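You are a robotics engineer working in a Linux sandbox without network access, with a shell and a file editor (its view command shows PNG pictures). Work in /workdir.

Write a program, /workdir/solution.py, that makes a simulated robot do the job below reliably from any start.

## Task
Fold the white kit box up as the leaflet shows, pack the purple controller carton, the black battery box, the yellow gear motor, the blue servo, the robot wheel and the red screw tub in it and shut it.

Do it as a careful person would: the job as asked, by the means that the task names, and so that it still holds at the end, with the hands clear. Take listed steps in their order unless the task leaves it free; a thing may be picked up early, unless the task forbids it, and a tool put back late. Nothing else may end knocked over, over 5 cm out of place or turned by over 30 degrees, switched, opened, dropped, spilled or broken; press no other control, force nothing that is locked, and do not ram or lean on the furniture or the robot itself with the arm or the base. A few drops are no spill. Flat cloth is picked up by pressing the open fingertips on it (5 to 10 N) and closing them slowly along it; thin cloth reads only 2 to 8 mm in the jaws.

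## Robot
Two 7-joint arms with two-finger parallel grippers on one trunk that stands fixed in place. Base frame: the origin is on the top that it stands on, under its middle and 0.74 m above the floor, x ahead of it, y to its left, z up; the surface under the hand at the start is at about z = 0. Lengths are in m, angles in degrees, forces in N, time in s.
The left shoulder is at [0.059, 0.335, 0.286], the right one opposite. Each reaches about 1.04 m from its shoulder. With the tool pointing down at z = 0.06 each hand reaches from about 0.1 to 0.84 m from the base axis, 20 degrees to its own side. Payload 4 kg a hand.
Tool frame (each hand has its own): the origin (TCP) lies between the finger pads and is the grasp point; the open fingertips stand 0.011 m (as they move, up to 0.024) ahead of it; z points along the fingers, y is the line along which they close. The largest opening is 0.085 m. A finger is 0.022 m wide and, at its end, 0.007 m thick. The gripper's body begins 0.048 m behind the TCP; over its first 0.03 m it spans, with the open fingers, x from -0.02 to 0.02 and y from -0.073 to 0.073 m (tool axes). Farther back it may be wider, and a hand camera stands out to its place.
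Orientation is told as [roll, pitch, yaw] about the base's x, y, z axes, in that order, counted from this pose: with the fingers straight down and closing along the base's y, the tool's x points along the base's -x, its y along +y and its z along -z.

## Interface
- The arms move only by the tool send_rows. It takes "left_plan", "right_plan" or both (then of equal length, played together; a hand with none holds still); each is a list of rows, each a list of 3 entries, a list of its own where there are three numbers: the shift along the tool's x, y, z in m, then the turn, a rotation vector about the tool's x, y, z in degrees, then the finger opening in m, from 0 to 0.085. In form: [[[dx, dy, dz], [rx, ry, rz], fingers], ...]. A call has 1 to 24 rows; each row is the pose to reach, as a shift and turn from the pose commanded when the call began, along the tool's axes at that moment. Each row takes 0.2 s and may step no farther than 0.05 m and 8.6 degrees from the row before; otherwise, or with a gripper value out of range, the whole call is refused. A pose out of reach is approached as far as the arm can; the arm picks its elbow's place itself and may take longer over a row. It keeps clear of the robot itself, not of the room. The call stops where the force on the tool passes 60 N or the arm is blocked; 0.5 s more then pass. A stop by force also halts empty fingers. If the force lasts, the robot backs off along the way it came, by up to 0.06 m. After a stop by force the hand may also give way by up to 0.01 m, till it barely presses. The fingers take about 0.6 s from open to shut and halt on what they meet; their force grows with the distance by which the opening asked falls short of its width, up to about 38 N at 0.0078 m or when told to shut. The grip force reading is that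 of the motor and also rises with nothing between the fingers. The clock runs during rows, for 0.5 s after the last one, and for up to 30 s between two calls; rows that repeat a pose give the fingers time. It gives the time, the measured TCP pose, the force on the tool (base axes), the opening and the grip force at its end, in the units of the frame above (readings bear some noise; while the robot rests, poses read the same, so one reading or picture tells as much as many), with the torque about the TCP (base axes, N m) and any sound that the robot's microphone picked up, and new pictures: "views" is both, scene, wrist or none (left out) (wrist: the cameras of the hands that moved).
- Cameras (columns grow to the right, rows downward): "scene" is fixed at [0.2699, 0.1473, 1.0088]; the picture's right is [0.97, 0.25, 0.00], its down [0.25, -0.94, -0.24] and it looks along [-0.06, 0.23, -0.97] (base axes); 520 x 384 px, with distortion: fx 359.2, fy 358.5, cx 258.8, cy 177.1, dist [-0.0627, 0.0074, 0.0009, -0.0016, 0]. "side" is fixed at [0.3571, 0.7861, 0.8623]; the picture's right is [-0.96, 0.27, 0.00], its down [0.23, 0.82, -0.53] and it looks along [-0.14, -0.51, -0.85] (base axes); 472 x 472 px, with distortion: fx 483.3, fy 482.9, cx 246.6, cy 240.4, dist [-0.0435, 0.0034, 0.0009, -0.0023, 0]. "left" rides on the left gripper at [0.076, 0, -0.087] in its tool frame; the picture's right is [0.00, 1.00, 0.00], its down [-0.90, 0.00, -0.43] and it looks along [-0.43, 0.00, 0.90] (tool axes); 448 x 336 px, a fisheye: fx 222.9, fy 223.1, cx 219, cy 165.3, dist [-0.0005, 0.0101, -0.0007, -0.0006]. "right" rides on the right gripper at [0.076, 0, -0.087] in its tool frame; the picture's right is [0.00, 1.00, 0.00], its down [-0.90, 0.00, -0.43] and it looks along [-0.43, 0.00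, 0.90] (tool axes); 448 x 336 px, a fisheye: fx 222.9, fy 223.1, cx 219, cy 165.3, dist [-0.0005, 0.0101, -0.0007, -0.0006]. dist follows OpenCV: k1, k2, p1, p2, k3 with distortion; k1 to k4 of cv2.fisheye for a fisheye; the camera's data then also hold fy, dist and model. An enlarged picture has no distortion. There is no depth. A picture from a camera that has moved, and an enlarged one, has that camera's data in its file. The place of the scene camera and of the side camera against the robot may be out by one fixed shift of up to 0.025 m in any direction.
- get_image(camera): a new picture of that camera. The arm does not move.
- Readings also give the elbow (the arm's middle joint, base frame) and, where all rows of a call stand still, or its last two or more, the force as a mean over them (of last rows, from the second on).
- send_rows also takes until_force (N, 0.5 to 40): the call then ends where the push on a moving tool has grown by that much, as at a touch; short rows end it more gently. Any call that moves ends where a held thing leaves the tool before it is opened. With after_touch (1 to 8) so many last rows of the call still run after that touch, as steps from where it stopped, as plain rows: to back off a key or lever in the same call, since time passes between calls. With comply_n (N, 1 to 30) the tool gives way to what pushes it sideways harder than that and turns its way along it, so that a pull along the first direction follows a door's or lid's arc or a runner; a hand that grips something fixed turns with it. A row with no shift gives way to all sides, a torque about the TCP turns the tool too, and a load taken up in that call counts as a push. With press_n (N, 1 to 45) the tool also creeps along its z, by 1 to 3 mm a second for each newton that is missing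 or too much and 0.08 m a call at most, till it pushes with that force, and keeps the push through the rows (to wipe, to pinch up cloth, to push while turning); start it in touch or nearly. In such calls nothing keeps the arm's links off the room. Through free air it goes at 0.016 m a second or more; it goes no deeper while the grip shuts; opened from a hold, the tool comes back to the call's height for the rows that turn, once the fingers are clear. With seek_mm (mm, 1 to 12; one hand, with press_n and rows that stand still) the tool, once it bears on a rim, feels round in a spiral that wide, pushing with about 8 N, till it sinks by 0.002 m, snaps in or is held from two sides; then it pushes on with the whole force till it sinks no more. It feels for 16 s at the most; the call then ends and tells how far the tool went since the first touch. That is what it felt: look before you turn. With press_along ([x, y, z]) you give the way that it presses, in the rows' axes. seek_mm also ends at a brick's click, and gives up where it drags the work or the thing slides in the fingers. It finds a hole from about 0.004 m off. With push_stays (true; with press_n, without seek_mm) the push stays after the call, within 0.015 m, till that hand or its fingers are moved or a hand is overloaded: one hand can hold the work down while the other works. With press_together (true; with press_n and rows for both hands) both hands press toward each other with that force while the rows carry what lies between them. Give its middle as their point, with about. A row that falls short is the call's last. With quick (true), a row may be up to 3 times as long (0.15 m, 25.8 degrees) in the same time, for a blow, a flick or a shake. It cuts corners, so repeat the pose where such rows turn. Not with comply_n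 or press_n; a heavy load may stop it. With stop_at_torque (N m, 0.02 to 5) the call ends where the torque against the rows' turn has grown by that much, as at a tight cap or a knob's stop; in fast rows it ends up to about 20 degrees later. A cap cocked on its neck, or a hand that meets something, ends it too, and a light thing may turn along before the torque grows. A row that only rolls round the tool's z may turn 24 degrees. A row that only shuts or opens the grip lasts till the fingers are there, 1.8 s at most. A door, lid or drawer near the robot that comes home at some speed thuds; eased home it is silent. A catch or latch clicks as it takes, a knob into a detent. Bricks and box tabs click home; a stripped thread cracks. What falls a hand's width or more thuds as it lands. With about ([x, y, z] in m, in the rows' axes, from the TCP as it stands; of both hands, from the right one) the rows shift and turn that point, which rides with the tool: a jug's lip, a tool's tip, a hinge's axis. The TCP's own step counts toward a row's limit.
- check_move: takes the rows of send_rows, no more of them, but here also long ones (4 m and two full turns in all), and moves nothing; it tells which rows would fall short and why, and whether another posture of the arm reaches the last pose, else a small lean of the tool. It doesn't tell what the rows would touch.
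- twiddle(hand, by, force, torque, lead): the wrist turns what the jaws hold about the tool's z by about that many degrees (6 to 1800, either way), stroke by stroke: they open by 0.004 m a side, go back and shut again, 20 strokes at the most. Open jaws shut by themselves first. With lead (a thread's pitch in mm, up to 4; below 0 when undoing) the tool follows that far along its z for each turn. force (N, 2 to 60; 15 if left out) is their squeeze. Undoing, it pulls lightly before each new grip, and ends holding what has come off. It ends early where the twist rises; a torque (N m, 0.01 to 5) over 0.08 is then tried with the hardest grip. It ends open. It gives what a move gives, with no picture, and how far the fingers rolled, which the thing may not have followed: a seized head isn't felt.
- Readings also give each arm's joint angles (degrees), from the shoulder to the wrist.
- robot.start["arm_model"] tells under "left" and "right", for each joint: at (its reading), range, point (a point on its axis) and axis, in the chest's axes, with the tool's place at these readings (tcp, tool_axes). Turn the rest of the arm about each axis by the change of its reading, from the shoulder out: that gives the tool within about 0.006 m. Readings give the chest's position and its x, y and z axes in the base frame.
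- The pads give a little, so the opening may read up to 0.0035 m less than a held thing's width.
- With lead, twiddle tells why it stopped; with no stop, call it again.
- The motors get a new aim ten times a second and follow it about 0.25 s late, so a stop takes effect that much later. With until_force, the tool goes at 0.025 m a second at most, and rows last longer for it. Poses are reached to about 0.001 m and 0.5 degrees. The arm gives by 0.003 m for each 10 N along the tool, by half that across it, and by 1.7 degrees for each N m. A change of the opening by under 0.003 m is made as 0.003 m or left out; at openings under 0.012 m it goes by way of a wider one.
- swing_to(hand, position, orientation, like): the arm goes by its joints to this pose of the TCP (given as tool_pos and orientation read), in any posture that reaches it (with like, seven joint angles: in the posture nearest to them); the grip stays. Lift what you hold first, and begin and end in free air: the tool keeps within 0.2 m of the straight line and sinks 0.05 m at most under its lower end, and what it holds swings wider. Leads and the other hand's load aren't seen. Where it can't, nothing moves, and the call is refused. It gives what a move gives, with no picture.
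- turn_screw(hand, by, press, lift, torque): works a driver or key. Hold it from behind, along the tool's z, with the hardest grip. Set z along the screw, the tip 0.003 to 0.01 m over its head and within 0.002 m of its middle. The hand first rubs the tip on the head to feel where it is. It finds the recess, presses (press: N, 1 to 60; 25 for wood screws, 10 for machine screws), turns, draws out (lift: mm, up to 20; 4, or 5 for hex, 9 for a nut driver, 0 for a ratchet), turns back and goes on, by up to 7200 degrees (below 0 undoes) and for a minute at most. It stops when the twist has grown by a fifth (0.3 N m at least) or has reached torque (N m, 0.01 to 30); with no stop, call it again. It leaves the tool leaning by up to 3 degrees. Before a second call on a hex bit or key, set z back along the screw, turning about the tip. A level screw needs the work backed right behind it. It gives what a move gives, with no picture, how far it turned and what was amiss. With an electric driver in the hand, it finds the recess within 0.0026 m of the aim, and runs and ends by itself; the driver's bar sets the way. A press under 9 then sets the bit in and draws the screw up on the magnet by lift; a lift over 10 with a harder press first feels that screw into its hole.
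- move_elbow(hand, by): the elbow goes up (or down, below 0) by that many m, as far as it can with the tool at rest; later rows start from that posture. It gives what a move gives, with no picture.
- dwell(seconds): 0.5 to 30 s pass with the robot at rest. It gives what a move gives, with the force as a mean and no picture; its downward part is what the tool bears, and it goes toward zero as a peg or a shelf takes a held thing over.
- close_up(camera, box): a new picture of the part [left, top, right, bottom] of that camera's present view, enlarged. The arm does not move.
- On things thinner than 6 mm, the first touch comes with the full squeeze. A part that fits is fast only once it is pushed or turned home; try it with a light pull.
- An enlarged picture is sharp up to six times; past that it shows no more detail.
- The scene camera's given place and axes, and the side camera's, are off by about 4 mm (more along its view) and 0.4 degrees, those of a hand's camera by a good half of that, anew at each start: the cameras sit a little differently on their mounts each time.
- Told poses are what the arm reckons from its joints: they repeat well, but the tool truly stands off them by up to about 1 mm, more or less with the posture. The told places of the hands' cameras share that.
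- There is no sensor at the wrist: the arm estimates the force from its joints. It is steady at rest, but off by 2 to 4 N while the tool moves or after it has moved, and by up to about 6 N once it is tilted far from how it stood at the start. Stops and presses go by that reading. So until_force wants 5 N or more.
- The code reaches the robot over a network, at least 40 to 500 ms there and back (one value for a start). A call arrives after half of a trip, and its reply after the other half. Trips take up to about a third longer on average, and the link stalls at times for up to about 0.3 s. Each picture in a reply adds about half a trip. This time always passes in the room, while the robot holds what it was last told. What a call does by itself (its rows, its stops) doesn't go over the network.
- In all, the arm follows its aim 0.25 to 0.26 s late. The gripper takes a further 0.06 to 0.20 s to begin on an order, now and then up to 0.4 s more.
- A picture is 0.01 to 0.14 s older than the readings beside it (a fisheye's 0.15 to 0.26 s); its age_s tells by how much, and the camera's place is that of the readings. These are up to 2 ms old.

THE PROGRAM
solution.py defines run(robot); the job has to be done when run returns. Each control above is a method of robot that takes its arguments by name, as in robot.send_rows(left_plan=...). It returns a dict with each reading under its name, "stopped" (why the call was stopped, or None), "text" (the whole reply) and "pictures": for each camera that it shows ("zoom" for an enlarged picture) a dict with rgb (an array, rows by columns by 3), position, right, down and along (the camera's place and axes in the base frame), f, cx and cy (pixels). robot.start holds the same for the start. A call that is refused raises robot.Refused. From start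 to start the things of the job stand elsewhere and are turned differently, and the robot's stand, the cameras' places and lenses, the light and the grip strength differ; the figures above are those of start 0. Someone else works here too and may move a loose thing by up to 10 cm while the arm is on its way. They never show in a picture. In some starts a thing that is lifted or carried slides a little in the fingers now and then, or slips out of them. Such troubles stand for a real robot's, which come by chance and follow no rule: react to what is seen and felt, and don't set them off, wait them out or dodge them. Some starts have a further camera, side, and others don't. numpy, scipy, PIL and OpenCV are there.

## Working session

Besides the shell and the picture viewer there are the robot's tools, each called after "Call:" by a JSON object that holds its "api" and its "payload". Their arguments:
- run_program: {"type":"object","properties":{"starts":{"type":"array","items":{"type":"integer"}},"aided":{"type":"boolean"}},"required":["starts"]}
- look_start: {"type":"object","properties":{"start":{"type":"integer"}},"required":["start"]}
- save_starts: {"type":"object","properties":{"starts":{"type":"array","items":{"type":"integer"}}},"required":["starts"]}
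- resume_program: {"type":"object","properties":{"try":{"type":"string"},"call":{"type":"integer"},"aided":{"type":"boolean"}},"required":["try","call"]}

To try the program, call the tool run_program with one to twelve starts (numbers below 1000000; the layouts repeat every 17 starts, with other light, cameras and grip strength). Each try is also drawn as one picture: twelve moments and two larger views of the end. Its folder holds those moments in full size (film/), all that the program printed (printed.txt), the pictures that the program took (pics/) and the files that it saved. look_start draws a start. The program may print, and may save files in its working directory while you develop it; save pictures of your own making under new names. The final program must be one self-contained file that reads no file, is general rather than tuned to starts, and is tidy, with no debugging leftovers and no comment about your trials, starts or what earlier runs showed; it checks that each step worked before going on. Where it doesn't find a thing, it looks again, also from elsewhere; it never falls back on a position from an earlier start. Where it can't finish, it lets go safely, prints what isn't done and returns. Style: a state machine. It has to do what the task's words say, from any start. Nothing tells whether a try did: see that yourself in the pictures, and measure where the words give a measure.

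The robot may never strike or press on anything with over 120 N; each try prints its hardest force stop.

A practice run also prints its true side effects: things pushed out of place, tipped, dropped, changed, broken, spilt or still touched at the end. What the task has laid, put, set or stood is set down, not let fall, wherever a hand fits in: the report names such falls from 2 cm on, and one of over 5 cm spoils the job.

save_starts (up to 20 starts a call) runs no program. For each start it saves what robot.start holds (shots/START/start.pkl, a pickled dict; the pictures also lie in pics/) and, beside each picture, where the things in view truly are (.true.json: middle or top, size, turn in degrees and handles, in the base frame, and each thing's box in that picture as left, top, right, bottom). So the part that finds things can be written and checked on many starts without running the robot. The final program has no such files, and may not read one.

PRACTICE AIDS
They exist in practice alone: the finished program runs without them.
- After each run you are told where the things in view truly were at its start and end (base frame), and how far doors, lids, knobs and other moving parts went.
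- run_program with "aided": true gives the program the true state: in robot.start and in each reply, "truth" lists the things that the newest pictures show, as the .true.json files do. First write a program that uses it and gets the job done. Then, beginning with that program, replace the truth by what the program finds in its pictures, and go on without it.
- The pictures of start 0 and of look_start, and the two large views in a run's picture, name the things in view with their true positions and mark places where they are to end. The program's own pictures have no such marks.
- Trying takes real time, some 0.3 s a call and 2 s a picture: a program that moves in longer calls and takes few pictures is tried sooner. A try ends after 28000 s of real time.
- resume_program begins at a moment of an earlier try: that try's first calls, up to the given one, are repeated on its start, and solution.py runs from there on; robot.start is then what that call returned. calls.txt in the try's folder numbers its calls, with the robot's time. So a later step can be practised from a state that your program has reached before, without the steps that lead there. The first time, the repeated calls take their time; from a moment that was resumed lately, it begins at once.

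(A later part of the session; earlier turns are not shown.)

```bash
cd /workdir && cat src/10_geometry.py src/20_planner.py
```

```text
import collections
import copy
import itertools
import re

import cv2
import numpy as np
from scipy import ndimage, optimize, sparse, spatial
from scipy.spatial.transform import Rotation

# ---------------------------------------------------------------- geometry

X, Y, Z = np.eye(3)
TOOL_DOWN = np.diag([-1.0, 1.0, -1.0])
HANDS = ("left", "right")
OTHER = {"left": "right", "right": "left"}


class Trouble(Exception):
    """A step did not work out."""


def vec(*values):
    return np.array(values, float)


def unit(v):
    return v / np.maximum(np.linalg.norm(v, axis=-1, keepdims=True), 1e-12)


def dot(a, b):
    return np.sum(a * b, -1)


def turn(axis, degrees):
    return Rotation.from_rotvec(unit(np.asarray(axis, float)) * np.radians(degrees)).as_matrix()


def wrap(degrees, period=360.0):
    return (degrees + period / 2) % period - period / 2


def polar(radius, degrees):
    return radius * np.cos(np.radians(degrees)), radius * np.sin(np.radians(degrees))


class Frame:
    """A rigid placement: origin and axes (columns) in the parent's frame."""

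    def __init__(self, origin=(0, 0, 0), axes=np.eye(3)):
        self.origin, self.axes = np.array(origin, float), np.array(axes, float)

    @classmethod
    def on_table(cls, x, y, yaw):
        return cls((x, y, 0), turn(Z, yaw))

    @property
    def yaw(self):
        return np.degrees(np.arctan2(self.axes[1, 0], self.axes[0, 0]))

    def __call__(self, points):
        return np.asarray(points, float) @ self.axes.T + self.origin

    def local(self, points):
        return (np.asarray(points, float) - self.origin) @ self.axes

    def __matmul__(self, other):
        return Frame(self(other.origin), self.axes @ other.axes)

    def moved(self, dx, dy, dyaw=0.0):
        return self @ Frame.on_table(dx, dy, dyaw)


class Block:
    """An obstacle: a box between two corners of a frame."""

    def __init__(self, frame, low, high):
        low, high = np.minimum(low, high), np.maximum(low, high)
        self.frame, self.half = Frame(frame((low + high) / 2), frame.axes), (high - low) / 2

    def distance(self, points):
        d = np.abs(self.frame.local(points)) - self.half
        out = np.maximum(d, 0)
        return np.sqrt(np.einsum("...i,...i", out, out)) + np.minimum(d.max(-1), 0)


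class Post:
    """An obstacle: an upright cylinder."""

    def __init__(self, x, y, radius, foot, top):
        self.x, self.y, self.radius, self.foot, self.top = x, y, radius, foot, top

    def distance(self, points):
        a = np.hypot(points[..., 0] - self.x, points[..., 1] - self.y) - self.radius
        b = np.maximum(points[..., 2] - self.top, self.foot - points[..., 2])
        return np.hypot(np.maximum(a, 0), np.maximum(b, 0)) + np.minimum(np.maximum(a, b), 0)


def clearance(obstacles, points, radii=0.0):
    """The least distance of spheres (last but one axis) from the obstacles."""
    least = np.full(points.shape[:-2], 1.0)
    for obstacle in obstacles:
        least = np.minimum(least, (obstacle.distance(points) - radii).min(-1, initial=1.0))
    return least


# ---------------------------------------------------------------- the blank
# Box frame: origin under the middle of the floor, x to the box's right, y towards the lid.

CARD = 0.0016
HALF_X, HALF_Y, HEIGHT = 0.101, 0.0745, 0.054


class Panel:
    """A piece of the blank: its parent, a point of its crease, the way it lies from there, its outline (mm)."""

    def __init__(self, parent, crease, outward, outline):
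        self.parent = parent
        self.outline = np.c_[np.array(outline, float) / 1000, np.full(len(outline), CARD / 2)]
        self.outward = vec(*outward, 0)
        self.crease = vec(crease[0] / 1000, crease[1] / 1000, CARD / 2)
        self.length = ((self.outline - self.crease) @ self.outward).max()
        self.hinge = Frame(self.crease * (1, 1, 0), np.c_[self.outward, np.cross(Z, self.outward), Z])

    def bend(self, degrees):
        axes = turn(np.cross(self.outward, Z), degrees)
        return Frame(self.crease - axes @ self.crease, axes)


def mirrored(half):
    return half + [(-x, y) for x, y in reversed(half)]


def blank_panels():
    panels = {
        "floor": Panel(None, (0, 0), (1, 0), mirrored([(101, -74.8), (101, 74.3)])),
        "front wall": Panel("floor", (0, -74.8), (0, -1), mirrored([(102, -74.8), (102, -127.8)])),
        "wall top": Panel("front wall", (0, -127.8), (0, -1), mirrored([(99, -127.8), (99, -132.6)])),
        "inner wall": Panel("wall top", (0, -132.6), (0, -1), mirrored(
            [(99, -132.6), (96, -184.7), (74, -184.7), (72, -186.7), (41, -186.7), (39, -184.7)])),
        "back wall": Panel("floor", (0, 74.3), (0, 1), mirrored([(101.7, 74.3), (101.7, 127.7)])),
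        "lid": Panel("back wall", (0, 127.7), (0, 1), mirrored([(97.3, 127.7), (97.3, 269.7)])),
        "tuck flap": Panel("lid", (0, 269.7), (0, 1), mirrored([(93.3, 269.7), (81.6, 315)])),
    }
    side = [(101, -72.5), (154.2, -72.5), (154.2, 72.5), (101, 72.5)]
    ear = [(103.4, 72.2), (152.6, 72.2), (152.6, 112.8), (142.8, 132.4), (103.4, 132.4)]
    wing = [(97.3, 134.3), (107.3, 136.8), (116.8, 143.2), (125, 153), (134.2, 167.3), (143.2, 184.8),
            (143.2, 248), (97.3, 266.3)]
    for name, s in (("left", -1), ("right", 1)):
        panels[name + " side"] = Panel("floor", (s * 101, 0), (s, 0), [(s * x, y) for x, y in side])
        for end, e in (("front", -1), ("back", 1)):
            panels[f"{name} {end} ear"] = Panel(name + " side", (s * 128, e * 72.2), (0, e),
                                                [(s * x, e * y) for x, y in ear])
        panels[name + " wing"] = Panel("lid", (s * 97.3, 216.5), (s, 0), [(s * x, y) for x, y in wing])
    return panels


PANELS = blank_panels()
FLOOR_CORNERS = PANELS["floor"].outline


def panel_frames(box, folds):
    """Where each panel is, for the box's frame and its creases' angles."""
    frames = {None: box}
    for name, panel in PANELS.items():
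        frames[name] = frames[panel.parent] @ panel.bend(folds.get(name, 0.0))
    return frames


def standing_blocks(box, folds, but=(), lowest=0.01):
    """The panels that are off the table, as obstacles."""
    frames = panel_frames(box, folds)
    return [Block(frames[name], panel.outline.min(0) - CARD / 2, panel.outline.max(0) + CARD / 2)
            for name, panel in PANELS.items()
            if name not in but and frames[name](panel.outline)[:, 2].max() > lowest]


def dense_outline(outline, step):
    ends = np.roll(outline, -1, 0)
    counts = np.ceil(np.linalg.norm(ends - outline, axis=1) / step).astype(int)
    return np.concatenate([np.linspace(a, b, n, endpoint=False) for a, b, n in zip(outline, ends, counts)])


RIMS = {name: dense_outline(panel.outline, 0.02) for name, panel in PANELS.items()}


def carried_by(name, creases):
    return name is not None and (name in creases or carried_by(PANELS[name].parent, creases))


def rim_points(box, folds, moved_by=("floor",)):
    frames = panel_frames(box, folds)
    return np.concatenate([frames[name](rim) for name, rim in RIMS.items() if carried_by(name, moved_by)])


# ---------------------------------------------------------------- arms and their planning

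UPPER_ARM, FOREARM, WRIST_TO_TCP = 0.4208, 0.3143, 0.3095
ARM_FOOT = {"left": (0.06, 0.33), "right": (0.06, -0.33)}
SHOULDER_Z = 0.286
JOINT_LIMITS = np.radians([175, 126, 175, 145, 175, 117, 175])
JOINT_GIVE, TOOL_GIVE = vec(1.1, 1.2, 0.75, 0.9, 0, 0, 0) / 1000, 0.00027
FINGER_HALF_WIDTH, FINGER_THICKNESS, WIDEST = 0.011, 0.007, 0.085
FAST, EASY, SLOW, CREEP = 0.04, 0.012, 0.005, 0.003
MAST = Frame((0, 0, 0.115), turn(Y, -15.6))
POLE = [Post(0, 0, 0.047, 0, 0.085), Block(MAST, vec(-0.019, -0.019, 0), vec(0.019, 0.022, 1.0)),
        Block(Frame(), vec(-0.115, -0.035, 0.07), vec(0.055, 0.03, 0.115))]
ARM_BASE = {hand: [Post(x, y, 0.049, 0, 0.2), Post(x, y, 0.068, 0.2, 0.335)] for hand, (x, y) in ARM_FOOT.items()}
STAND = POLE + ARM_BASE["left"] + ARM_BASE["right"]

# The hand and wrist as spheres in the tool's frame: x, y, z, radius.
HAND_BODY = np.array([
    (0, 0, -0.088, 0.036), (0, 0, -0.12, 0.041), (0, 0, -0.155, 0.042), (0, 0, -0.195, 0.042),
    (0, 0, -0.235, 0.043), (0, 0, -0.272, 0.046), (0, 0, -WRIST_TO_TCP, 0.056), (0.082, 0, -0.095, 0.024),
    (0.062, -0.028, -0.15, 0.023), (0.062, 0.028, -0.15, 0.023), (-0.046, 0, -0.108, 0.024)])
TIPS = 4
UPPER_STEPS, FORE_STEPS = np.linspace(0.25, 1, 6), np.linspace(0.18, 0.84, 5)
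LIMB_RADII = np.r_[np.full(5, 0.052), 0.066, np.full(5, 0.048)]
HAND_RADII = np.r_[np.repeat([0.009, 0.011, 0.014, 0.019, 0.017], 2), HAND_BODY[:, 3]]
ARM_RADII = np.r_[HAND_RADII, LIMB_RADII]


def tip_ahead(width):
    """How far the fingertips stand ahead of the TCP at this opening."""
    sine = (width / 2 - 0.0057) / 0.0575
    return 0.011 + 0.0575 * (np.sqrt(1 - sine * sine) - 0.7654)


def hand_spheres(position, axes, width):
    """Centres of the hand's spheres; the first TIPS of them are the fingertips."""
    width = np.asarray(width, float)
    half, tip, opening = width / 2, tip_ahead(width), width / WIDEST
    finger = [(half + 0.002, tip - 0.009), (half + 0.004, tip - 0.024), (half + 0.013, tip - 0.042),
              (half * 0.6 + 0.024, tip - 0.062), (0.049 + 0.007 * opening, -0.064 - 0.02 * opening)]
    local = np.stack([np.stack([0 * y, s * y, z], -1) for y, z in finger for s in (-1, 1)], -2)
    body = np.broadcast_to(HAND_BODY[:, :3], width.shape + (len(HAND_BODY), 3))
    return np.concatenate([local, body], -2) @ np.swapaxes(axes, -1, -2) + position[..., None, :]


def limb_spheres(shoulder, elbow, wrist):
    upper = shoulder + UPPER_STEPS[:, None] * (elbow - shoulder)[..., None, :]
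    fore = elbow[..., None, :] + FORE_STEPS[:, None] * (wrist - elbow)[..., None, :]
    return np.concatenate([upper, fore], -2)


def gap_between(spheres, others, other_radii):
    """The least distance of each arm posture (spheres) from a cloud of other spheres."""
    a, b = spheres.reshape(-1, 3).astype(np.float32), others.reshape(-1, 3).astype(np.float32)
    squares = (a * a).sum(1)[:, None] + (b * b).sum(1) - 2 * a @ b.T
    reach = np.resize(other_radii, len(b)).astype(np.float32)
    nearest = (np.sqrt(np.maximum(squares, 0)) - reach).min(1)
    return (nearest.reshape(spheres.shape[:-1]) - ARM_RADII).min(-1)


def signed_angle(a, b, axis):
    return np.arctan2(dot(np.cross(a, b), axis), dot(a, b))


class Arm:
    """Kinematics of one arm."""

    def __init__(self, hand, start):
        model, chest = start["arm_model"][hand], np.array(start["chest position"])
        self.hand, self.shoulder = hand, vec(*ARM_FOOT[hand], SHOULDER_Z)
        self.zero, self.points = np.radians(model["at"]), np.array(model["point"]) + chest
        self.pivots, self.tcp = unit(np.array(model["axis"])), np.array(model["tcp"]) + chest
        self.tool = Rotation.from_matrix(np.array(model["tool_axes"]).T).as_matrix()
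        twist = -np.sign(self.pivots[0, 2])
        self.signs = vec(twist, 1, twist, 1, twist, 1, twist)

    def forward(self, joints):
        """TCP, tool axes and each joint's point and axis for rows of joint angles."""
        count = len(joints)
        axes, shift, points, pivots = np.tile(np.eye(3), (count, 1, 1)), np.zeros((count, 3)), [], []
        for point, pivot, angles in zip(self.points, self.pivots, (joints - self.zero).T):
            points.append(axes @ point + shift)
            pivots.append(axes @ pivot)
            axes = axes @ Rotation.from_rotvec(angles[:, None] * pivot).as_matrix()
            shift = points[-1] - axes @ point
        return axes @ self.tcp + shift, axes @ self.tool, np.stack(points, 1), np.stack(pivots, 1)

    def give(self, joints):
        """How far the tool yields for each newton (3 by 3) in this posture."""
        tcp, _, points, pivots = (a[0] for a in self.forward(joints[None]))
        levers = np.cross(pivots, tcp - points).T
        return (levers * JOINT_GIVE) @ levers.T + TOOL_GIVE * np.eye(3)

    def spheres(self, joints, width):
        position, axes, points, _ = self.forward(joints)
        return np.concatenate([hand_spheres(position, axes, np.full(len(joints), width)),
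                               limb_spheres(self.shoulder, points[:, 3], points[:, 5])], -2)

    def inverse(self, position, axes, swivel):
        """For ways of poses: near joint angles, the limbs' spheres and the room left in the joints (as a length)."""
        wrist = position - axes[..., 2] * WRIST_TO_TCP
        span = np.linalg.norm(wrist - self.shoulder, axis=-1, keepdims=True)
        line, reach = unit(wrist - self.shoulder), np.clip(span, 0.15, UPPER_ARM + FOREARM - 1e-3)
        side = unit(np.cross(Z, line))
        out = np.cos(swivel)[..., None] * np.cross(line, side) + np.sin(swivel)[..., None] * side
        along = (UPPER_ARM ** 2 - FOREARM ** 2 + reach ** 2) / (2 * reach)
        elbow = self.shoulder + along * line + np.sqrt(np.maximum(UPPER_ARM ** 2 - along ** 2, 0)) * out
        upper, fore, tool = unit(elbow - self.shoulder), unit(wrist - elbow), axes[..., 2]
        pivot4 = unit(np.cross(upper, fore))
        pivot2, pivot6 = unit(np.cross(Z, upper)), unit(np.cross(fore, tool))
        pivot2 = pivot2 * np.where(dot(pivot2, pivot4) < -0.3, -1, 1)[..., None]
        pivot6 = pivot6 * np.where(dot(pivot6, pivot4) < -0.3, -1, 1)[..., None]
        joints = self.signs * np.stack([
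            np.arctan2(pivot2[..., 0], pivot2[..., 1]), signed_angle(Z, upper, pivot2),
            signed_angle(pivot2, pivot4, upper), signed_angle(upper, fore, pivot4),
            signed_angle(pivot4, pivot6, fore), signed_angle(fore, tool, pivot6),
            signed_angle(pivot6, -axes[..., 1], tool)], -1)
        room = ((JOINT_LIMITS - np.abs(joints)) * (0.1, 0.1, 0.1, 0.2, 0.1, 0.15, 0.09)).min(-1)
        room = np.minimum(room, UPPER_ARM + FOREARM - 0.008 - span[..., 0])
        room = np.minimum(room, 0.1 * (joints[..., 5] * np.sign(joints[..., :1, 5]) - 0.2))
        return joints, limb_spheres(self.shoulder, elbow, wrist), room

    def refine(self, joints, position, axes):
        """The joint angles next to these that reach the pose exactly."""
        for _ in range(8):
            tcp, tool, points, pivots = (a[0] for a in self.forward(joints[None]))
            error = np.r_[position - tcp, 0.3 * Rotation.from_matrix(axes @ tool.T).as_rotvec()]
            jacobian = np.r_[np.cross(pivots, tcp - points).T, 0.3 * pivots.T]
            joints = joints + jacobian.T @ np.linalg.solve(jacobian @ jacobian.T + 2e-4 * np.eye(6), error)
        return joints


class Stroke:
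    """A way for the fingertips: rows of x, y, z, opening, pace (m a row) and, where it bears down, the force;
    the tool's axes for all rows or for each."""

    def __init__(self, rows, axes, price=0.0, **note):
        self.rows = np.array([(*row, 0.0)[:6] for row in rows], float)
        self.axes, self.price, self.note = np.broadcast_to(axes, (len(rows), 3, 3)), price, note

    def placed(self, frame):
        return Stroke(np.c_[frame(self.rows[:, :3]), self.rows[:, 3:]], frame.axes @ self.axes, self.price, **self.note)

    @property
    def positions(self):
        return self.rows[:, :3] - tip_ahead(self.rows[:, 3:4]) * self.axes[:, :, 2]

    def poses(self, first=0, last=None):
        return [Pose(p, axes, *row[3:]) for p, axes, row in zip(self.positions, self.axes, self.rows)][first:last]

    def key_rows(self, apart=0.03):
        """The rows that stand for the whole way."""
        marks, keys = np.c_[self.rows[:, :4], 0.1 * self.axes[:, :, 2]], {0, len(self.rows) - 1}
        while True:
            distance = np.linalg.norm(marks[:, None] - marks[sorted(keys)], axis=-1).min(1)
            if distance.max() < apart:
                return sorted(keys)
            keys.add(int(distance.argmax()))


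Pose = collections.namedtuple("Pose", "position axes width pace load", defaults=[FAST, 0.0])


class Options:
    """Strokes of one kind in the frame of the work, stacked for trying them all at once."""

    def __init__(self, strokes):
        keys = strokes[0].key_rows()
        self.strokes = np.array(strokes, object)
        self.positions = np.array([stroke.positions[keys] for stroke in strokes])
        self.axes = np.array([stroke.axes[keys] for stroke in strokes])
        self.prices = np.array([stroke.price for stroke in strokes])
        self.spheres = hand_spheres(self.positions, self.axes, [stroke.rows[keys, 3] for stroke in strokes])
        self.room = (self.spheres[..., TIPS + 2:, 2] - HAND_RADII[TIPS + 2:]).min((1, 2)) + 0.012

    def avoiding(self, obstacles, keys=slice(None), allowance=0.016):
        """Take obstacles into account that keep their place in the frame of the work."""
        gap = clearance(obstacles, self.spheres[:, keys], HAND_RADII)
        self.room = np.minimum(self.room, gap.min(1) + allowance)
        return self

    def thinned(self, count):
        """A few of the options that differ most from each other."""
        good = np.flatnonzero(self.room > LEAST_ROOM)
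        marks = self.spheres[good, -1][:, [0, 16, 17]].reshape(len(good), 9)
        chosen, distance = [], 1.0 - self.prices[good]
        while len(chosen) < min(count, len(good)):
            chosen.append(np.argmax(distance - 4 * self.prices[good]))
            distance = np.minimum(distance, np.linalg.norm(marks - marks[chosen[-1]], axis=1))
        few, index = copy.copy(self), good[chosen]
        for name in ("strokes", "positions", "axes", "prices", "spheres", "room"):
            setattr(few, name, getattr(self, name)[index])
        return few

    def carried(self, frames):
        """The options in the base frame, with their last pose taken along through frames and lifted off there."""
        moving = copy.copy(self)
        parts = [(frames[0], slice(None))] + [(frame, slice(-1, None)) for frame in frames[1:]] + [(frames[-1], slice(1))]
        moving.positions = np.concatenate([frame(self.positions[:, part]) for frame, part in parts], 1)
        moving.axes = np.concatenate([frame.axes @ self.axes[:, part] for frame, part in parts], 1)
        moving.spheres = np.concatenate([frame(self.spheres[:, part]) for frame, part in parts], 1)
        return moving


ENOUGH_ROOM, SWING_ROOM, LEAST_ROOM, HIGHEST_HAND = 0.03, 0.022, 0.008, 0.82
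SWIVELS = np.radians([0, -18, 18, -38, 38])

# A stroke (in the frame of the work) as one arm can follow it.
Choice = collections.namedtuple("Choice", "hand stroke joints spheres room price")


def merit(room, price):
    return np.minimum(room, ENOUGH_ROOM) - price


class Survey:
    """The choices that one arm has, the best first."""

    def __init__(self, hand, *columns):
        self.hand, self.columns = hand, columns
        self.strokes, self.joints, self.spheres, self.room, self.price = columns

    def __len__(self):
        return len(self.room)

    def __getitem__(self, i):
        return Choice(self.hand, *(column[i] for column in self.columns))

    def only(self, index):
        return Survey(self.hand, *(column[index] for column in self.columns))

    def spread(self, most, apart):
        """The first choices that differ clearly in fingertip, wrist, camera or elbow."""
        marks = self.spheres[:, -1, [0, 16, 17, len(HAND_RADII) + 5]] * np.array([1, 1, 0.6, 0.5])[:, None]
        marks = np.concatenate([marks, self.spheres[:, 1, [0, 16]]], 1)
        free, chosen = np.ones(len(marks), bool), []
        while free.any() and len(chosen) < most:
            chosen.append(np.argmax(free))
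            free &= np.linalg.norm(marks - marks[chosen[-1]], axis=-1).max(-1) > apart
        return self.only(chosen)

    def partner(self, other):
        """The choice that goes best with one of the other arm, and the merit of the two."""
        gap = gap_between(self.spheres, other.spheres, ARM_RADII).min(1) - 0.008
        merits = merit(np.minimum(np.minimum(self.room, other.room), gap), self.price + other.price)
        return merits.max(), self[merits.argmax()]


class Planner:
    """Chooses hands, leans and elbows that keep clear of the room and of each other."""

    def __init__(self, start):
        self.arms = {hand: Arm(hand, start) for hand in HANDS}
        self.things = {}
        self.random = np.random.default_rng(0)

    def without(self, *names):
        """The same planner, blind to things that are to be touched."""
        other = copy.copy(self)
        other.things = {name: thing for name, thing in self.things.items() if name not in names}
        return other

    @property
    def room(self):
        return list(self.things.values())

    def survey(self, hand, options, frame, joints_now=None):
        """All that one arm can do of the options."""
        index = np.flatnonzero(options.room > LEAST_ROOM)
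        hands = frame(options.spheres[index])
        room = np.minimum(options.room[index], clearance(self.room + STAND, hands, HAND_RADII).min(1, initial=1))
        keep = room > LEAST_ROOM
        count = len(SWIVELS)
        index, hands, room = (np.repeat(a[keep], count, 0) for a in (index, hands, room))
        swivel = np.tile(SWIVELS, len(index) // count)
        joints, limbs, slack = self.arms[hand].inverse(
            frame(options.positions[index]), frame.axes @ options.axes[index], swivel[:, None])
        jumps = np.abs(np.diff(joints, axis=1)).max((1, 2), initial=0)
        room = np.minimum(room, np.minimum(slack.min(1, initial=1), 0.1 * (1.1 - jumps)))
        keep = room > LEAST_ROOM
        index, hands, room, swivel, joints, limbs = (a[keep] for a in (index, hands, room, swivel, joints, limbs))
        room = np.minimum(room, clearance(self.room + POLE + ARM_BASE[OTHER[hand]], limbs, LIMB_RADII).min(1, initial=1))
        price = options.prices[index] + 0.004 * np.abs(swivel)
        if joints_now is not None:
            price = price + 0.002 * np.abs(joints[:, 0] - joints_now[hand]).max(-1, initial=0)
        order = np.argsort(-merit(room, price))
        survey = Survey(hand, options.strokes[index], joints, np.concatenate([hands, limbs], -2), room, price)
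        return survey.only(order[room[order] > LEAST_ROOM])

    def alone(self, options, frame, joints_now=None, hands=HANDS):
        """The best way for a single hand, or None."""
        surveys = [self.survey(hand, options, frame, joints_now) for hand in hands]
        return max((survey[0] for survey in surveys if survey), key=lambda c: merit(c.room, c.price), default=None)

    def together(self, work, hold, frame, joints_now=None, tries=8):
        """The best working and holding hand for a step: (merit, worker, holder), or None."""
        best = None
        for hand in HANDS:
            workers = self.survey(hand, work, frame, joints_now)
            if not workers:
                continue
            holders = self.survey(OTHER[hand], hold, frame, joints_now)
            if not holders:
                continue
            workers, holders = (survey.spread(25 * tries, 0.02) for survey in (workers, holders))
            for worker in workers.spread(tries, 0.07):
                if best and merit(worker.room, worker.price) < best[0]:
                    break
                holder = holders.partner(worker)[1]
                value, worker = workers.partner(holder)
                if value + worker.price + holder.price > LEAST_ROOM and (not best or value > best[0]):
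                    best = (value, worker, holder)
        return best

    def gaps(self, hand, joints, width, obstacles, other):
        """How much room an arm has in each of some postures."""
        spheres = self.arms[hand].spheres(joints, width)
        gripper, upper_arm = spheres[:, :len(HAND_RADII)], spheres[:, len(HAND_RADII):len(HAND_RADII) + 4]
        own = np.linalg.norm(gripper[:, :, None] - upper_arm[:, None], axis=-1) - HAND_RADII[:, None] - LIMB_RADII[0]
        return np.minimum.reduce([
            clearance(self.room + POLE + ARM_BASE[OTHER[hand]] + obstacles, spheres, ARM_RADII),
            gap_between(spheres, other, ARM_RADII) - 0.008, clearance(ARM_BASE[hand], gripper, HAND_RADII), own.min((1, 2)),
            (spheres[..., 2] - ARM_RADII).min(-1) - 0.02, HIGHEST_HAND - gripper[..., 2].max(-1)])

    def rests(self, hand, joints_now, obstacles, keep_off):
        """Raised postures that are out of the way: the handiest, then those that are farther off."""
        now = joints_now[hand]
        joints = np.radians([(j1, j2, 0, j4, 0, min(180 - j2 - j4, 100), 0) for j1 in range(-160, 161, 16)
                             for j2, j4 in ((-35, 120), (-15, 100), (5, 85), (20, 70))]) + now * np.eye(7)[6]
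        gap = self.gaps(hand, joints, WIDEST, obstacles, keep_off)
        apart = gap_between(self.arms[hand].spheres(joints, WIDEST), keep_off, ARM_RADII)
        costs = np.abs(joints - now).max(1) - 6 * np.minimum(gap, 0.08) + 99 * (gap < 0.035)
        picks = dict.fromkeys(np.argmin(costs - 10 * np.minimum(apart, wanted)) for wanted in (0.1, 0.2, 0.35))
        return [joints[i] for i in picks if gap[i] >= 0.035]


class Router:
    """Finds an arm's way between two postures, while the other arm stands still."""

    def __init__(self, planner, hand, start, goal, *scene):
        self.arm, self.random, self.ends = planner.arms[hand], planner.random, np.array([start, goal])
        self.gaps = lambda joints: planner.gaps(hand, joints, *scene)
        self.end_gaps = self.gaps(self.ends)

    def towards(self, a, b):
        """The last free posture on the straight way from a to b."""
        way = np.linspace(a, b, int(np.abs(b - a).sum() / 0.06) + 3)
        off_ends = np.abs(way[:, None] - self.ends).max(-1)
        blocked = self.gaps(way) < np.minimum((self.end_gaps - 0.003 + 0.04 * off_ends).min(1), SWING_ROOM)
        return way[max(blocked.argmax() - 2, 0)] if blocked.any() else b

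    def grow(self, rounds):
        """Grow a tree of postures from each end till the two meet; each posture is kept with its way from the root."""
        trees = [[[end]] for end in self.ends]
        for count in range(rounds):
            aim = self.ends[count // 2 % 2] + self.random.uniform(0, 1) * (self.ends.mean(0) - self.ends[count // 2 % 2])
            aim = aim + self.random.normal(0, 0.4 + min(count / 150, 0.8), 7) - 0.15 * vec(0, 1, 0, 1, 0, 0, 0)
            aim, ways = np.clip(aim, 0.12 - JOINT_LIMITS, JOINT_LIMITS - 0.12), []
            aim[3] = max(aim[3], 0.3)
            for tree in trees[::(-1) ** count]:
                way = tree[np.argmin(np.linalg.norm([way[-1] for way in tree] - aim, axis=1))]
                reached = self.towards(way[-1], aim)
                ways.append(way + [reached])
                if np.abs(reached - way[-1]).max() > 0.08:
                    tree.append(ways[-1])
                met, aim = reached is aim, reached
            if met:
                return (ways[0] + ways[1][-2::-1])[::(-1) ** count]
        return None

    def shortened(self, way):
        for _ in range(40):
            marks = np.r_[0, np.cumsum(np.linalg.norm(np.diff(way, axis=0), axis=1) + 1e-9)]
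            cuts = np.sort(np.clip(self.random.uniform(-0.3, 1.3, 2), 0, 1)) * marks[-1]
            a, b = np.array([np.interp(cuts, marks, angles) for angles in np.transpose(way)]).T
            kept = [p for p, mark in zip(way, marks) if mark < cuts[0]] + [a, b] + [p for p, mark in zip(way, marks) if mark > cuts[1]]
            if len(kept) <= len(way) and self.towards(a, b) is b:
                way = kept
        return way

    def legs(self, a, b):
        """A straight way in parts over which the tool neither strays nor sinks much."""
        tips = self.arm.forward(np.linspace(a, b, 9))[0]
        stray = np.linalg.norm(tips - np.linspace(tips[0], tips[-1], 9), axis=1).max()
        if stray < 0.15 and min(tips[0, 2], tips[-1, 2]) - tips[:, 2].min() < 0.03:
            return [b]
        return self.legs(a, (a + b) / 2) + self.legs((a + b) / 2, b)

    def route(self, rounds):
        """Postures to swing through, or None."""
        way = list(self.ends)
        if self.end_gaps[1] < 0:
            return None
        if self.towards(*way) is not way[1]:
            way = self.grow(rounds)
            way = way and self.shortened(way)
        return way and [posture for a, b in zip(way, way[1:]) for posture in self.legs(a, b)]
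```

```bash
cd /workdir && cat src/30_strokes.py src/33_steps.py
```

```text
# ---------------------------------------------------------------- strokes, in the box's frame

HOVER = 0.10
EDGE_BITE = 0.005
HOLDING_FORCE, SEATING_FORCE = 24, 38
CURLED_OVER = 75
FURTHEST = {"side": 182, "wing": 182, "flap": 132}


def tool_axes(along, x_axis):
    """Tool axes with the fingers pointing along one way and the camera's side as near as may be to another."""
    along = unit(np.asarray(along, float))
    x_axis = unit(x_axis - along * (x_axis @ along))
    return np.c_[x_axis, np.cross(along, x_axis), along]


def corner_drop(axes):
    """How far the lowest corner of the shut fingertips lies under their middle."""
    return FINGER_HALF_WIDTH * abs(axes[2, 0]) + FINGER_THICKNESS * abs(axes[2, 1])


def lean_price(degrees, free=45.0):
    return 0.012 * (degrees / free) ** 2


def leaning_tools(leans, bearings=8, rolls=4):
    """Tool axes that lean from the upright by these angles, to all sides and with several rolls."""
    for lean in leans:
        for bearing in np.arange(bearings if lean else 1) * 360 / bearings:
            count = rolls if lean else 2 * rolls
            for roll in np.arange(count) * 360 / count:
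                yield lean, turn(Z, bearing) @ turn(X, lean) @ turn(Z, roll) @ TOOL_DOWN


def pressing_rows(x, y, axes):
    touch = vec(x, y, CARD + corner_drop(axes))
    return [(*(touch + unit(Z - axes[:, 2]) * HOVER), 0, FAST), (*(touch + 0.008 * Z), 0, FAST), (*touch, 0, SLOW),
            (*touch, 0, 0.008, HOLDING_FORCE)]


def holds(spots, obstacles):
    """Ways to press the card down at one of these spots (x, y, price)."""
    return Options([Stroke(pressing_rows(x, y, axes), axes, price + lean_price(lean, 80))
                    for lean, axes in leaning_tools((0, 15, 30, 45)) for x, y, price in spots]).avoiding(obstacles)


def swept_blocks(folds, changes):
    """The standing panels before, during and after a fold."""
    blocks = standing_blocks(Frame(), folds)
    for change in changes:
        moving = [name for name in PANELS if carried_by(name, change)]
        blocks += standing_blocks(Frame(), {**folds, **change}, but=set(PANELS) - set(moving), lowest=0)
    return blocks


def edge_strokes(hinge, way, spots, leans=(0, -12, 12, -24, 24, -35, 35)):
    """The shut fingers' narrow side leads along a way (outward, up, pace) across a crease."""
    strokes = []
    for (along, price), lean, facing in itertools.product(spots, leans, (1, -1)):
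        axes = turn(X, lean) @ tool_axes(-Z, facing * X)
        rows = [(out + FINGER_HALF_WIDTH, along, up + corner_drop(axes), 0, pace) for out, up, pace in way]
        strokes.append(Stroke(rows, axes, price + lean_price(lean)).placed(hinge))
    return Options(strokes)


def peel_way(length, pivot):
    """Bear on a flat panel's edge, take it up along its arc and let it spring back."""
    clear, radius = pivot + length + 0.009, length - EDGE_BITE
    arc = [(pivot + out, up, 0.007) for out, up in (polar(radius, angle) for angle in (8, 16, 30, 45, 60))]
    return [(clear, HOVER, FAST), (clear, 0.01, FAST), (clear, -0.002, SLOW), (pivot + radius, -0.0015, SLOW),
            *arc, (clear, arc[-1][1] - 0.006, EASY), (clear, 0.01, FAST)]


def flatten_strokes(name, folds):
    """Take a flat panel up and lay it over, so that it springs back to nearly upright."""
    panel, furthest = PANELS[name], FURTHEST[name.split()[-1]]
    way, radius = peel_way(panel.length, 0), panel.length - 0.014
    way.append((panel.length - 0.002, 0.003, EASY))
    for angle in np.linspace(30, furthest, 9):
        out, up = polar(radius, angle)
        way.append((out, up + 2 * CARD * max(angle - 90, 0) / 90, 0.007))
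    way += way[-1:] * 4 + [(way[-1][0], 0.06, EASY), (way[-1][0], HOVER, FAST)]
    reach = {"wing": 0.02, "side": 0.03, "flap": 0.055}[name.split()[-1]]
    spots = [(along, 0.05 * abs(along)) for along in np.linspace(-reach, reach, 5)]
    moving = [other for other in PANELS if carried_by(other, [name])]
    flat = {**folds, **{other: 172 if other == name else -85 for other in moving}}
    return edge_strokes(panel.hinge, way, spots).avoiding(standing_blocks(Frame(), flat, but=[name]))


def curl_strokes(folds):
    """Take the inner wall up and push it on till the front wall stands and the inner wall lies over the box."""
    wall, inner = PANELS["front wall"], PANELS["inner wall"]
    way = peel_way(inner.length + 0.002, wall.length + 0.0028)
    way += [(0.11, 0.002, EASY), (0.105, 0.007, SLOW), (0.098, 0.02, SLOW), (0.085, 0.028, SLOW), (0.07, 0.033, SLOW),
            (0.05, 0.045, SLOW), (0.025, 0.062, SLOW), (-0.007, 0.068, SLOW), (-0.028, 0.06, SLOW), (-0.02, 0.125, EASY)]
    spots = [(along, 0.05 * abs(along)) for along in (0, -0.022, 0.022)]
    moving = [other for other in PANELS if carried_by(other, ["front wall"])]
    return edge_strokes(wall.hinge, way, spots).avoiding(standing_blocks(Frame(), folds, but=moving))


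def ear_strokes(side, end, folds):
    """The outer finger takes an ear round its crease, the inner one takes over and shuts it against the side.

    The push is low and rising, or the ear's tip would dig into the card under it."""
    out, ahead = (-X if side == "left" else X), (-Y if end == "front" else Y)
    corner = out * (HALF_X - CARD / 2) + ahead * 0.0722
    way = [(-0.012, 0.024, HOVER, 0.067, FAST), (-0.012, 0.024, 0.016, 0.067, 0.025), (-0.05, 0.028, 0.017, 0.06, EASY),
           (-0.072, 0.031, 0.022, 0.06, SLOW), (-0.08, 0.022, 0.026, 0.05, SLOW), (-0.078, -0.004, 0.03, 0.04, SLOW),
           (-0.05, -0.004, 0.03, 0.012, 0.008), (-0.042, 0.005, 0.031, 0.012, SLOW), (-0.038, 0.005, 0.031, 0.066, EASY),
           (-0.036, -0.033, 0.028, 0.064, 0.007), (-0.024, -0.033, 0.026, 0.03, 0.007), (-0.012, -0.033, 0.026, 0.016, CREEP),
           (-0.004, -0.033, 0.026, 0.004, CREEP), (-0.004, -0.033, 0.026, 0.004, CREEP),
           (-0.045, -0.033, 0.026, 0.044, 0.008), (-0.045, -0.033, HOVER, 0.044, 0.02)]
    strokes = []
    for lean, tilt, facing in itertools.product((0, -12, 15, 28, 40), (0, -10, 10), (1, -1)):
        axes = tool_axes(-Z - ahead * np.tan(np.radians(lean)) - out * np.tan(np.radians(tilt)), facing * ahead)
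        back = FINGER_HALF_WIDTH + max(0.0, -0.026 * np.tan(np.radians(lean)))
        rows = [(*(corner + out * (pad + width / 2) + ahead * (lead + back) + Z * up), width, pace)
                for pad, lead, up, width, pace in way]
        strokes.append(Stroke(rows, axes, lean_price(lean, 60 if lean > 0 else 25) + lean_price(tilt, 18), pause=len(rows) - 2))
    moving = [name for name in PANELS if name in (f"{side} side", f"{side} {end} ear")]
    return Options(strokes).avoiding(standing_blocks(Frame(), folds, but=moving))


def lock_strokes(folds):
    """One finger rolls the inner wall over the ears and the jaws shut it against the front wall.

    The way is that of the inner finger's pad: outward, up, the opening, the tool's slant and the pace."""
    if folds.get("wall top", 0) + folds.get("inner wall", 0) < CURLED_OVER:
        way = [(0.075, 0.13, 0.014, 0, FAST), (0.075, 0.075, 0.014, 0, FAST), (0.03, 0.08, 0.03, 0, SLOW),
               (0.0, 0.08, 0.06, 0, SLOW), (-0.025, 0.075, 0.075, 0, SLOW), (-0.038, 0.056, 0.075, 0, SLOW),
               (-0.038, 0.04, 0.075, 0, SLOW)]
    else:
        way = [(-0.03, 0.13, 0.084, 14, FAST), (-0.03, 0.056, 0.084, 14, EASY), (-0.08, 0.064, 0.084, 14, SLOW),
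               (-0.036, 0.058, 0.04, 14, SLOW), (-0.038, 0.04, 0.042, 0, SLOW)]
    way += [(-0.034, 0.022, 0.05, 0, SLOW), (-0.022, 0.016, 0.026, 0, SLOW), (-0.013, 0.015, 0.014, 0, CREEP),
            *[(-0.0045, 0.015, 0.005, 0, CREEP)] * 3, *[(-0.0125, 0.015, 0.02, 0, SLOW)] * 2, (-0.0125, HOVER, 0.02, 0, 0.02)]
    strokes = []
    for along, lean, facing in itertools.product((0, -0.03, 0.03, -0.06, 0.06), (0, -12, 12, -24, 24, -35, 35), (1, -1)):
        upright = turn(X, lean) @ tool_axes(-Z, facing * Y)
        rows = [(*(vec(pad, along, up + corner_drop(upright)) + turn(Y, slant) @ X * width / 2), width, pace)
                for pad, up, width, slant, pace in way]
        stroke = Stroke(rows, [turn(Y, slant) @ upright for *_, slant, _ in way], lean_price(lean, 55) + 0.03 * abs(along),
                        pause=len(way) - 3)
        strokes.append(stroke.placed(PANELS["front wall"].hinge))
    moving = [other for other in PANELS if carried_by(other, ["front wall"]) or "front ear" in other]
    return Options(strokes).avoiding(standing_blocks(Frame(), folds, but=moving))


def seating_holds(obstacles):
    """Hold the floor down, then press on the top of the front wall, which sends the tabs home."""
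    strokes = []
    for end, lean, slant, roll in itertools.product((1, -1), (0, 15, 30, 42), (0, -14, 14), range(0, 360, 90)):
        rolled = turn(Z, roll) @ TOOL_DOWN
        top = vec(end * 0.08, -0.072, 0.0546 + corner_drop(turn(Y, lean) @ rolled))
        seating = [(*(top + 0.04 * Z), 0, 0.025), (*(top + 0.006 * Z), 0, EASY), (*top, 0, SLOW, 15),
                   *[(*top, 0, SLOW, SEATING_FORCE)] * 3, (*top, 0, SLOW, 12), (*(top + 0.06 * Z), 0, 0.02)]
        for x, y, aside, back in ((0.015, 0.045, 22, 0), (0.0, 0.05, 10, 22), (0.04, 0.035, 15, 0)):
            low, high = (turn(Y, end * a) @ turn(X, b) @ rolled for a, b in ((min(lean, aside), slant - back), (lean, slant)))
            rows = pressing_rows(end * x, y, low)
            strokes.append(Stroke(rows + rows[1::-1] + seating, [low] * 6 + [high] * len(seating),
                                  lean_price(lean, 80) + lean_price(slant, 35)))
    return Options(strokes).avoiding(obstacles, keys=slice(2))


def wall_grips(folds):
    """Ways to take hold of a standing wall."""
    walls = [(name, along) for name in SIDES if folds.get(name, 0) > 60 for along in (0, -0.04, 0.04)]
    walls += [("front wall", along) for along in (0, -0.06, 0.06) if folds.get("inner wall", 0) > 80]
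    strokes = []
    for (name, along), lean, facing in itertools.product(walls, (0, -18, 18, -36, 36), (1, -1)):
        out = -0.0024 if name == "front wall" else 0.0
        rows = [(out, along, HOVER, 0.036, FAST), (out, along, 0.026, 0.036, EASY), (out, along, 0.026, 0, SLOW)]
        strokes.append(Stroke(rows, turn(X, lean) @ tool_axes(-Z, facing * Y), lean_price(lean, 70) + 0.05 * abs(along),
                              wall=name).placed(PANELS[name].hinge))
    held = {name for name, _ in walls} | {"inner wall", "wall top"}
    return Options(strokes).avoiding(standing_blocks(Frame(), folds, but=held)) if strokes else None


def on_lid(back_wall, lid, along, above=0.0):
    """The place (y, z) of a point on the lid's outer face, so far from its crease."""
    frame = panel_frames(Frame(), {"back wall": back_wall, "lid": lid})["lid"]
    return frame(PANELS["lid"].crease + vec(0, along, -CARD / 2 - above))[1:]


def raise_strokes():
    """Pinch the tuck flap and take the lid up by it; the tool turns less than the lid, the flap's crease does the rest."""
    flap, strokes = PANELS["tuck flap"], []
    way = [(0, 0, 88, 0.09, 0.06, FAST), (0, 0, 88, 0.014, 0.06, EASY), (0, 0, 88, 0.014, 0.01, SLOW), (0, 0, 88, 0.014, 0, SLOW)]
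    way += [(88 * share, 0, 88 - 46 * share, 0.014, 0, 0.012) for share in np.linspace(0, 1, 7)]
    way += [(88, 0, 42, 0.014, 0, 0.012), (66, 0, 52, 0.014, 0, 0.012), (44, 0, 60, 0.014, 0, 0.012), (44, 0, 60, 0.014, 0.06, SLOW), (44, 0, 60, 0.075, 0.06, EASY)]
    frames = [panel_frames(Frame(), {"back wall": back_wall, "lid": lid, "tuck flap": tuck})["tuck flap"]
              for back_wall, lid, tuck, *_ in way]
    for along, lean, facing in itertools.product((0, -0.035, 0.035), (0, -15, 15, -30, 30), (1, -1)):
        grip = turn(Z, lean) @ tool_axes(-Y, facing * X)
        sunk = FINGER_HALF_WIDTH * abs(grip[1, 0])
        rows = [(*frame(flap.crease + vec(along, out + sunk, 0)), width, pace)
                for frame, (*_, out, width, pace) in zip(frames, way)]
        strokes.append(Stroke(rows, [frame.axes @ grip for frame in frames], lean_price(lean) + 0.05 * abs(along)))
    return Options(strokes)


def shut_strokes(folds):
    """The shut fingers lay the lid over; they part on it, the front one bends the tuck flap in, the rear one presses.

    The way is that of the rear fingertip: its place, the opening, the tool's slant and the pace. It begins well under
    the lid's end, for a finger at the very end would push the light box along."""
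    rest, behind = np.clip(folds["back wall"] + 0.7 * folds.get("lid", 0), 11, 26), vec(*polar(FINGER_THICKNESS, -30))
    way = [(on_lid(back_wall, lid, PANELS["lid"].length) - polar(0.023, 90 - slant) + behind + (0.004, 0), 0, slant, 0.008)
           for back_wall, lid, slant in ((rest - 1, 0, 38), (rest + 12, 0, 38), (42, 1, 35), (54, 3, 30))]
    way = [(way[0][0] + (0.036, 0.085), 0, 15, FAST), (way[0][0] + (0.024, 0), 0, 38, 0.015)] + way
    way += [(on_lid(back_wall, lid, along) + behind, 0, 30, 0.008) for back_wall, lid, along in (
        (70, 7, 0.124), (86, 10, 0.124), (90, 25, 0.118), (90, 42, 0.11), (90, 63, 0.102))]
    way += [(on_lid(90, 64, 0.097), WIDEST, 34, 0.008), (on_lid(90, 66, 0.096), WIDEST, 0, 0.008),
            (on_lid(90, 67, 0.096), 0.046, -13, SLOW), (on_lid(90, 67, 0.096), 0.046, -13, SLOW),
            (on_lid(90, 78, 0.096), 0.048, -14, CREEP), (on_lid(90, 79, 0.098), 0.07, 8, SLOW),
            (on_lid(90, 90, 0.104), 0.07, 8, CREEP), (on_lid(90, 90, 0.104), 0.07, 8, SLOW, 8), ((-0.03, 0.14), 0.07, 8, EASY)]
    strokes = []
    for along, lean, facing in itertools.product((0, -0.035, 0.035), (0, -12, 12, -24, 24, -35, 35), (1, -1)):
        upright = turn(Y, lean) @ tool_axes(-Z, facing * X)
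        aside, drop = along - FINGER_HALF_WIDTH * np.sign(lean) * np.cos(np.radians(lean)), corner_drop(upright)
        rows = [(aside, *(place + vec(*polar(width / 2, 180 - slant)) + polar(drop, 90 - slant)), width, *rest)
                for place, width, slant, *rest in way]
        axes = [turn(X, -slant) @ upright for _, _, slant, *_ in way]
        strokes.append(Stroke(rows, axes, lean_price(lean) + 0.1 * abs(along), pause=8))
    return Options(strokes)


CAMERA_ON_TOOL, CLEAREST_SIGHT = vec(0.076, 0, -0.087), turn(Y, 8)


def viewpoints(target, distance, width, earlier, blockers):
    """Poses from which the hand's camera sees a place, past spheres that might hide it and unlike earlier ones."""
    strokes = []
    for lean, sight in leaning_tools((0, 20, 40), 8, 6):
        axes, camera = sight @ CLEAREST_SIGHT, target - distance * sight[:, 2]
        line = np.linspace(camera, target, 8)
        gap = (np.linalg.norm(line[:, None] - blockers[:, :3], axis=-1) - blockers[:, 3]).min()
        price = 0.004 * lean / 40 + 0.15 * max(0.09 - gap, 0)
        price += sum(0.02 * np.exp(-np.sum((axes - other) ** 2) / 2.5) for other in earlier)
        strokes.append(Stroke([(*(camera + axes @ (Z * tip_ahead(width) - CAMERA_ON_TOOL)), width, FAST)], axes, price))
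    return Options(strokes)


# ---------------------------------------------------------------- the things to pack

Kind = collections.namedtuple("Kind", "length width height round slot")
KINDS = {
    "purple controller carton": Kind(0.054, 0.034, 0.018, False, (0.046, -0.027)),
    "black battery box": Kind(0.052, 0.028, 0.017, False, (0.0015, 0.034)),
    "yellow gear motor": Kind(0.052, 0.022, 0.020, False, (0.004, -0.027)),
    "blue servo": Kind(0.042, 0.034, 0.016, False, (0.047, 0.034)),
    "robot wheel": Kind(0.042, 0.042, 0.018, True, (-0.042, -0.027)),
    "red screw tub": Kind(0.037, 0.037, 0.019, True, (-0.045, 0.034)),
}
GRIP_LEANS = (0, -15, 15, -30, 30)


ITEM_BITE, TRAY_FLOOR = 0.007, 0.004


def item_strokes(kind, leans, turns, rows):
    """Ways down to a thing that lies along x: rows of height, opening less its width, and pace."""
    strokes = []
    for lean, yaw in itertools.product(leans, turns):
        axes = turn(Z, yaw) @ turn(Y, lean) @ TOOL_DOWN
        tip = axes[:, 2] * (1, 1, 0) * 0.007 + Z * (0.003 + corner_drop(axes))
        strokes.append(Stroke([(*(tip + Z * up), kind.width + slack, pace) for up, slack, pace in rows], axes,
                              lean_price(lean), lean=lean))
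    return strokes


def pick_strokes(kind, leans):
    rows = [(HOVER, 0.024, FAST), (0.03, 0.024, FAST), (0, 0.024, EASY), *[(0, -ITEM_BITE, SLOW)] * 3, (HOVER, -ITEM_BITE, 0.02)]
    turns = range(0, 360, 30 if kind.round else 180)
    return Options([stroke.placed(Frame(Z * TRAY_FLOOR)) for stroke in item_strokes(kind, leans, turns, rows)])


def slot_of(kind):
    return Frame((*kind.slot, CARD), turn(Z, 90))


def place_strokes(kind, leans, slot):
    rows = [(HOVER, -ITEM_BITE, FAST), (0.012, -ITEM_BITE, 0.02), (0, -ITEM_BITE, CREEP), *[(0, 0.008, SLOW)] * 2,
            (HOVER, 0.008, 0.02)]
    return Options([stroke.placed(slot) for stroke in item_strokes(kind, leans, (0, 180), rows)])


# ---------------------------------------------------------------- the steps of the job

def spots_on(name, xs, ys, price=0.0):
    middle = PANELS[name].outline.mean(0)
    return [(x, y, price + 0.02 * np.hypot(x - middle[0], y - middle[1])) for x in xs for y in ys]


FLOOR_SPOTS = spots_on("floor", (-0.075, -0.03, 0.03, 0.075), (-0.05, 0, 0.05))
BACK_SPOTS = spots_on("back wall", (-0.06, 0, 0.06), (0.105,), 0.004)
LID_SPOTS = spots_on("lid", (-0.075, -0.03, 0.03, 0.075), (0.15, 0.2, 0.25))

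SIDES = ("left side", "right side")
EARS = ("left front ear", "right front ear", "left back ear", "right back ear")
LID_FLAPS = ("left wing", "right wing", "tuck flap")
STAGES = (SIDES, EARS, ("front wall",), ("inner wall",), LID_FLAPS, tuple(KINDS), ("back wall",), ("lid",))


def outcomes(step):
    """The creases as a step may leave them; the last is how it should."""
    if step in SIDES:
        ears = [step[:-4] + end for end in ("front ear", "back ear")]
        return [{step: angle, **dict.fromkeys(ears, -38 * (angle > 50))} for angle in (0, 25, 45, 60, 73, 100, 86)]
    if step in ("front wall", "inner wall"):
        angles = {"front wall": ((0, 0, 0), (2, 12, 15), (15, 25, 10), (60, 35, 15), (45, 28, 10)),
                  "inner wall": ((45, 28, 10), (48, 45, 45), (65, 55, 60), (90, 85, 95))}[step]
        return [dict(zip(("front wall", "wall top", "inner wall"), three)) for three in angles]
    if step == "lid":
        angles = ((22, 0, 60), (42, 15, 60), (45, 42, 60), (68, 50, 60), (85, 68, 62), (88, 80, 75), (89, 91, 88))
        return [dict(zip(("back wall", "lid", "tuck flap"), three)) for three in angles]
    angles = {"ear": (-40, -20, 0, 25, 50, 115, 88), "wing": (0, 25, 50, 70, 105, 90), "flap": (0, 25, 40, 85, 65),
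              "wall": (0, 35, 48, 22)}.get(step.split()[-1])
    return [{step: angle} for angle in angles] if angles else [{}]


HALF_SHUT = [{"back wall": back_wall, "lid": lid}
             for back_wall, lid in ((20, 0), (50, 3), (70, 5), (65, 25), (72, 45), (80, 35), (88, 25))]


def made(step, folds):
    """Whether the creases show that a step has worked."""
    if step == "inner wall":
        return folds["front wall"] > 78 and folds["wall top"] + folds["inner wall"] > 150
    if step == "lid":
        return folds["back wall"] > 80 and folds["back wall"] + folds["lid"] > 174
    return folds[step] > {"front wall": 30, "back wall": 12, "tuck flap": 48}.get(step, 62 if step in EARS else 79)


class Step:
    """What a step asks for: the options of the working and the holding hand, and the room that the card sweeps."""

    def __init__(self, name, folds):
        self.name, words, spots, slide = name, name.split(), FLOOR_SPOTS, 0.0
        if name in KINDS:
            self.work, spots, changes = place_strokes(KINDS[name], GRIP_LEANS, slot_of(KINDS[name])), None, [{"floor": 0}]
        elif name in EARS:
            self.work, spots = ear_strokes(*words[:2], folds), FLOOR_SPOTS + BACK_SPOTS
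            changes = [{name: angle} for angle in (-45, 0, 45, 90, 135, 175)]
        elif name == "front wall":
            self.work = curl_strokes(folds)
            changes = [{"front wall": angle, "wall top": 50, "inner wall": 20} for angle in (0, 45, 90)]
        elif name == "inner wall":
            self.work = lock_strokes(folds)
            changes = [{"front wall": 90, "wall top": angle, "inner wall": angle} for angle in (20, 45, 65, 90)]
        elif name in ("back wall", "lid"):
            self.work, spots, slide = raise_strokes() if name == "back wall" else shut_strokes(folds), None, 0.016
            changes = [{"floor": 0, "back wall": angle, "lid": 5} for angle in (12, 30, 50, 70, 90)]
        else:
            self.work, spots = flatten_strokes(name, folds), FLOOR_SPOTS if name in SIDES else LID_SPOTS
            changes = [{name: angle} for angle in (20, 55, 90, 135, 172)]
            if name in SIDES:
                changes += [outcomes(name)[-1], {name: 165, words[0] + " front ear": -80, words[0] + " back ear": -80}]
        swept = swept_blocks(folds, changes)
        self.hold = seating_holds(swept) if name == "inner wall" else spots and holds(spots, swept)
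        self.sweep = np.concatenate([rim_points(Frame(), {**folds, **change}, moved_by=change) for change in changes])
        self.sweep = np.r_[self.sweep, self.sweep - slide * Y] if slide else self.sweep
        self.backing = PANELS[name if name in SIDES + LID_FLAPS + ("front wall",) else "floor"].outline
        self.rough = self.work.thinned(16), self.hold and self.hold.thinned(110)
```

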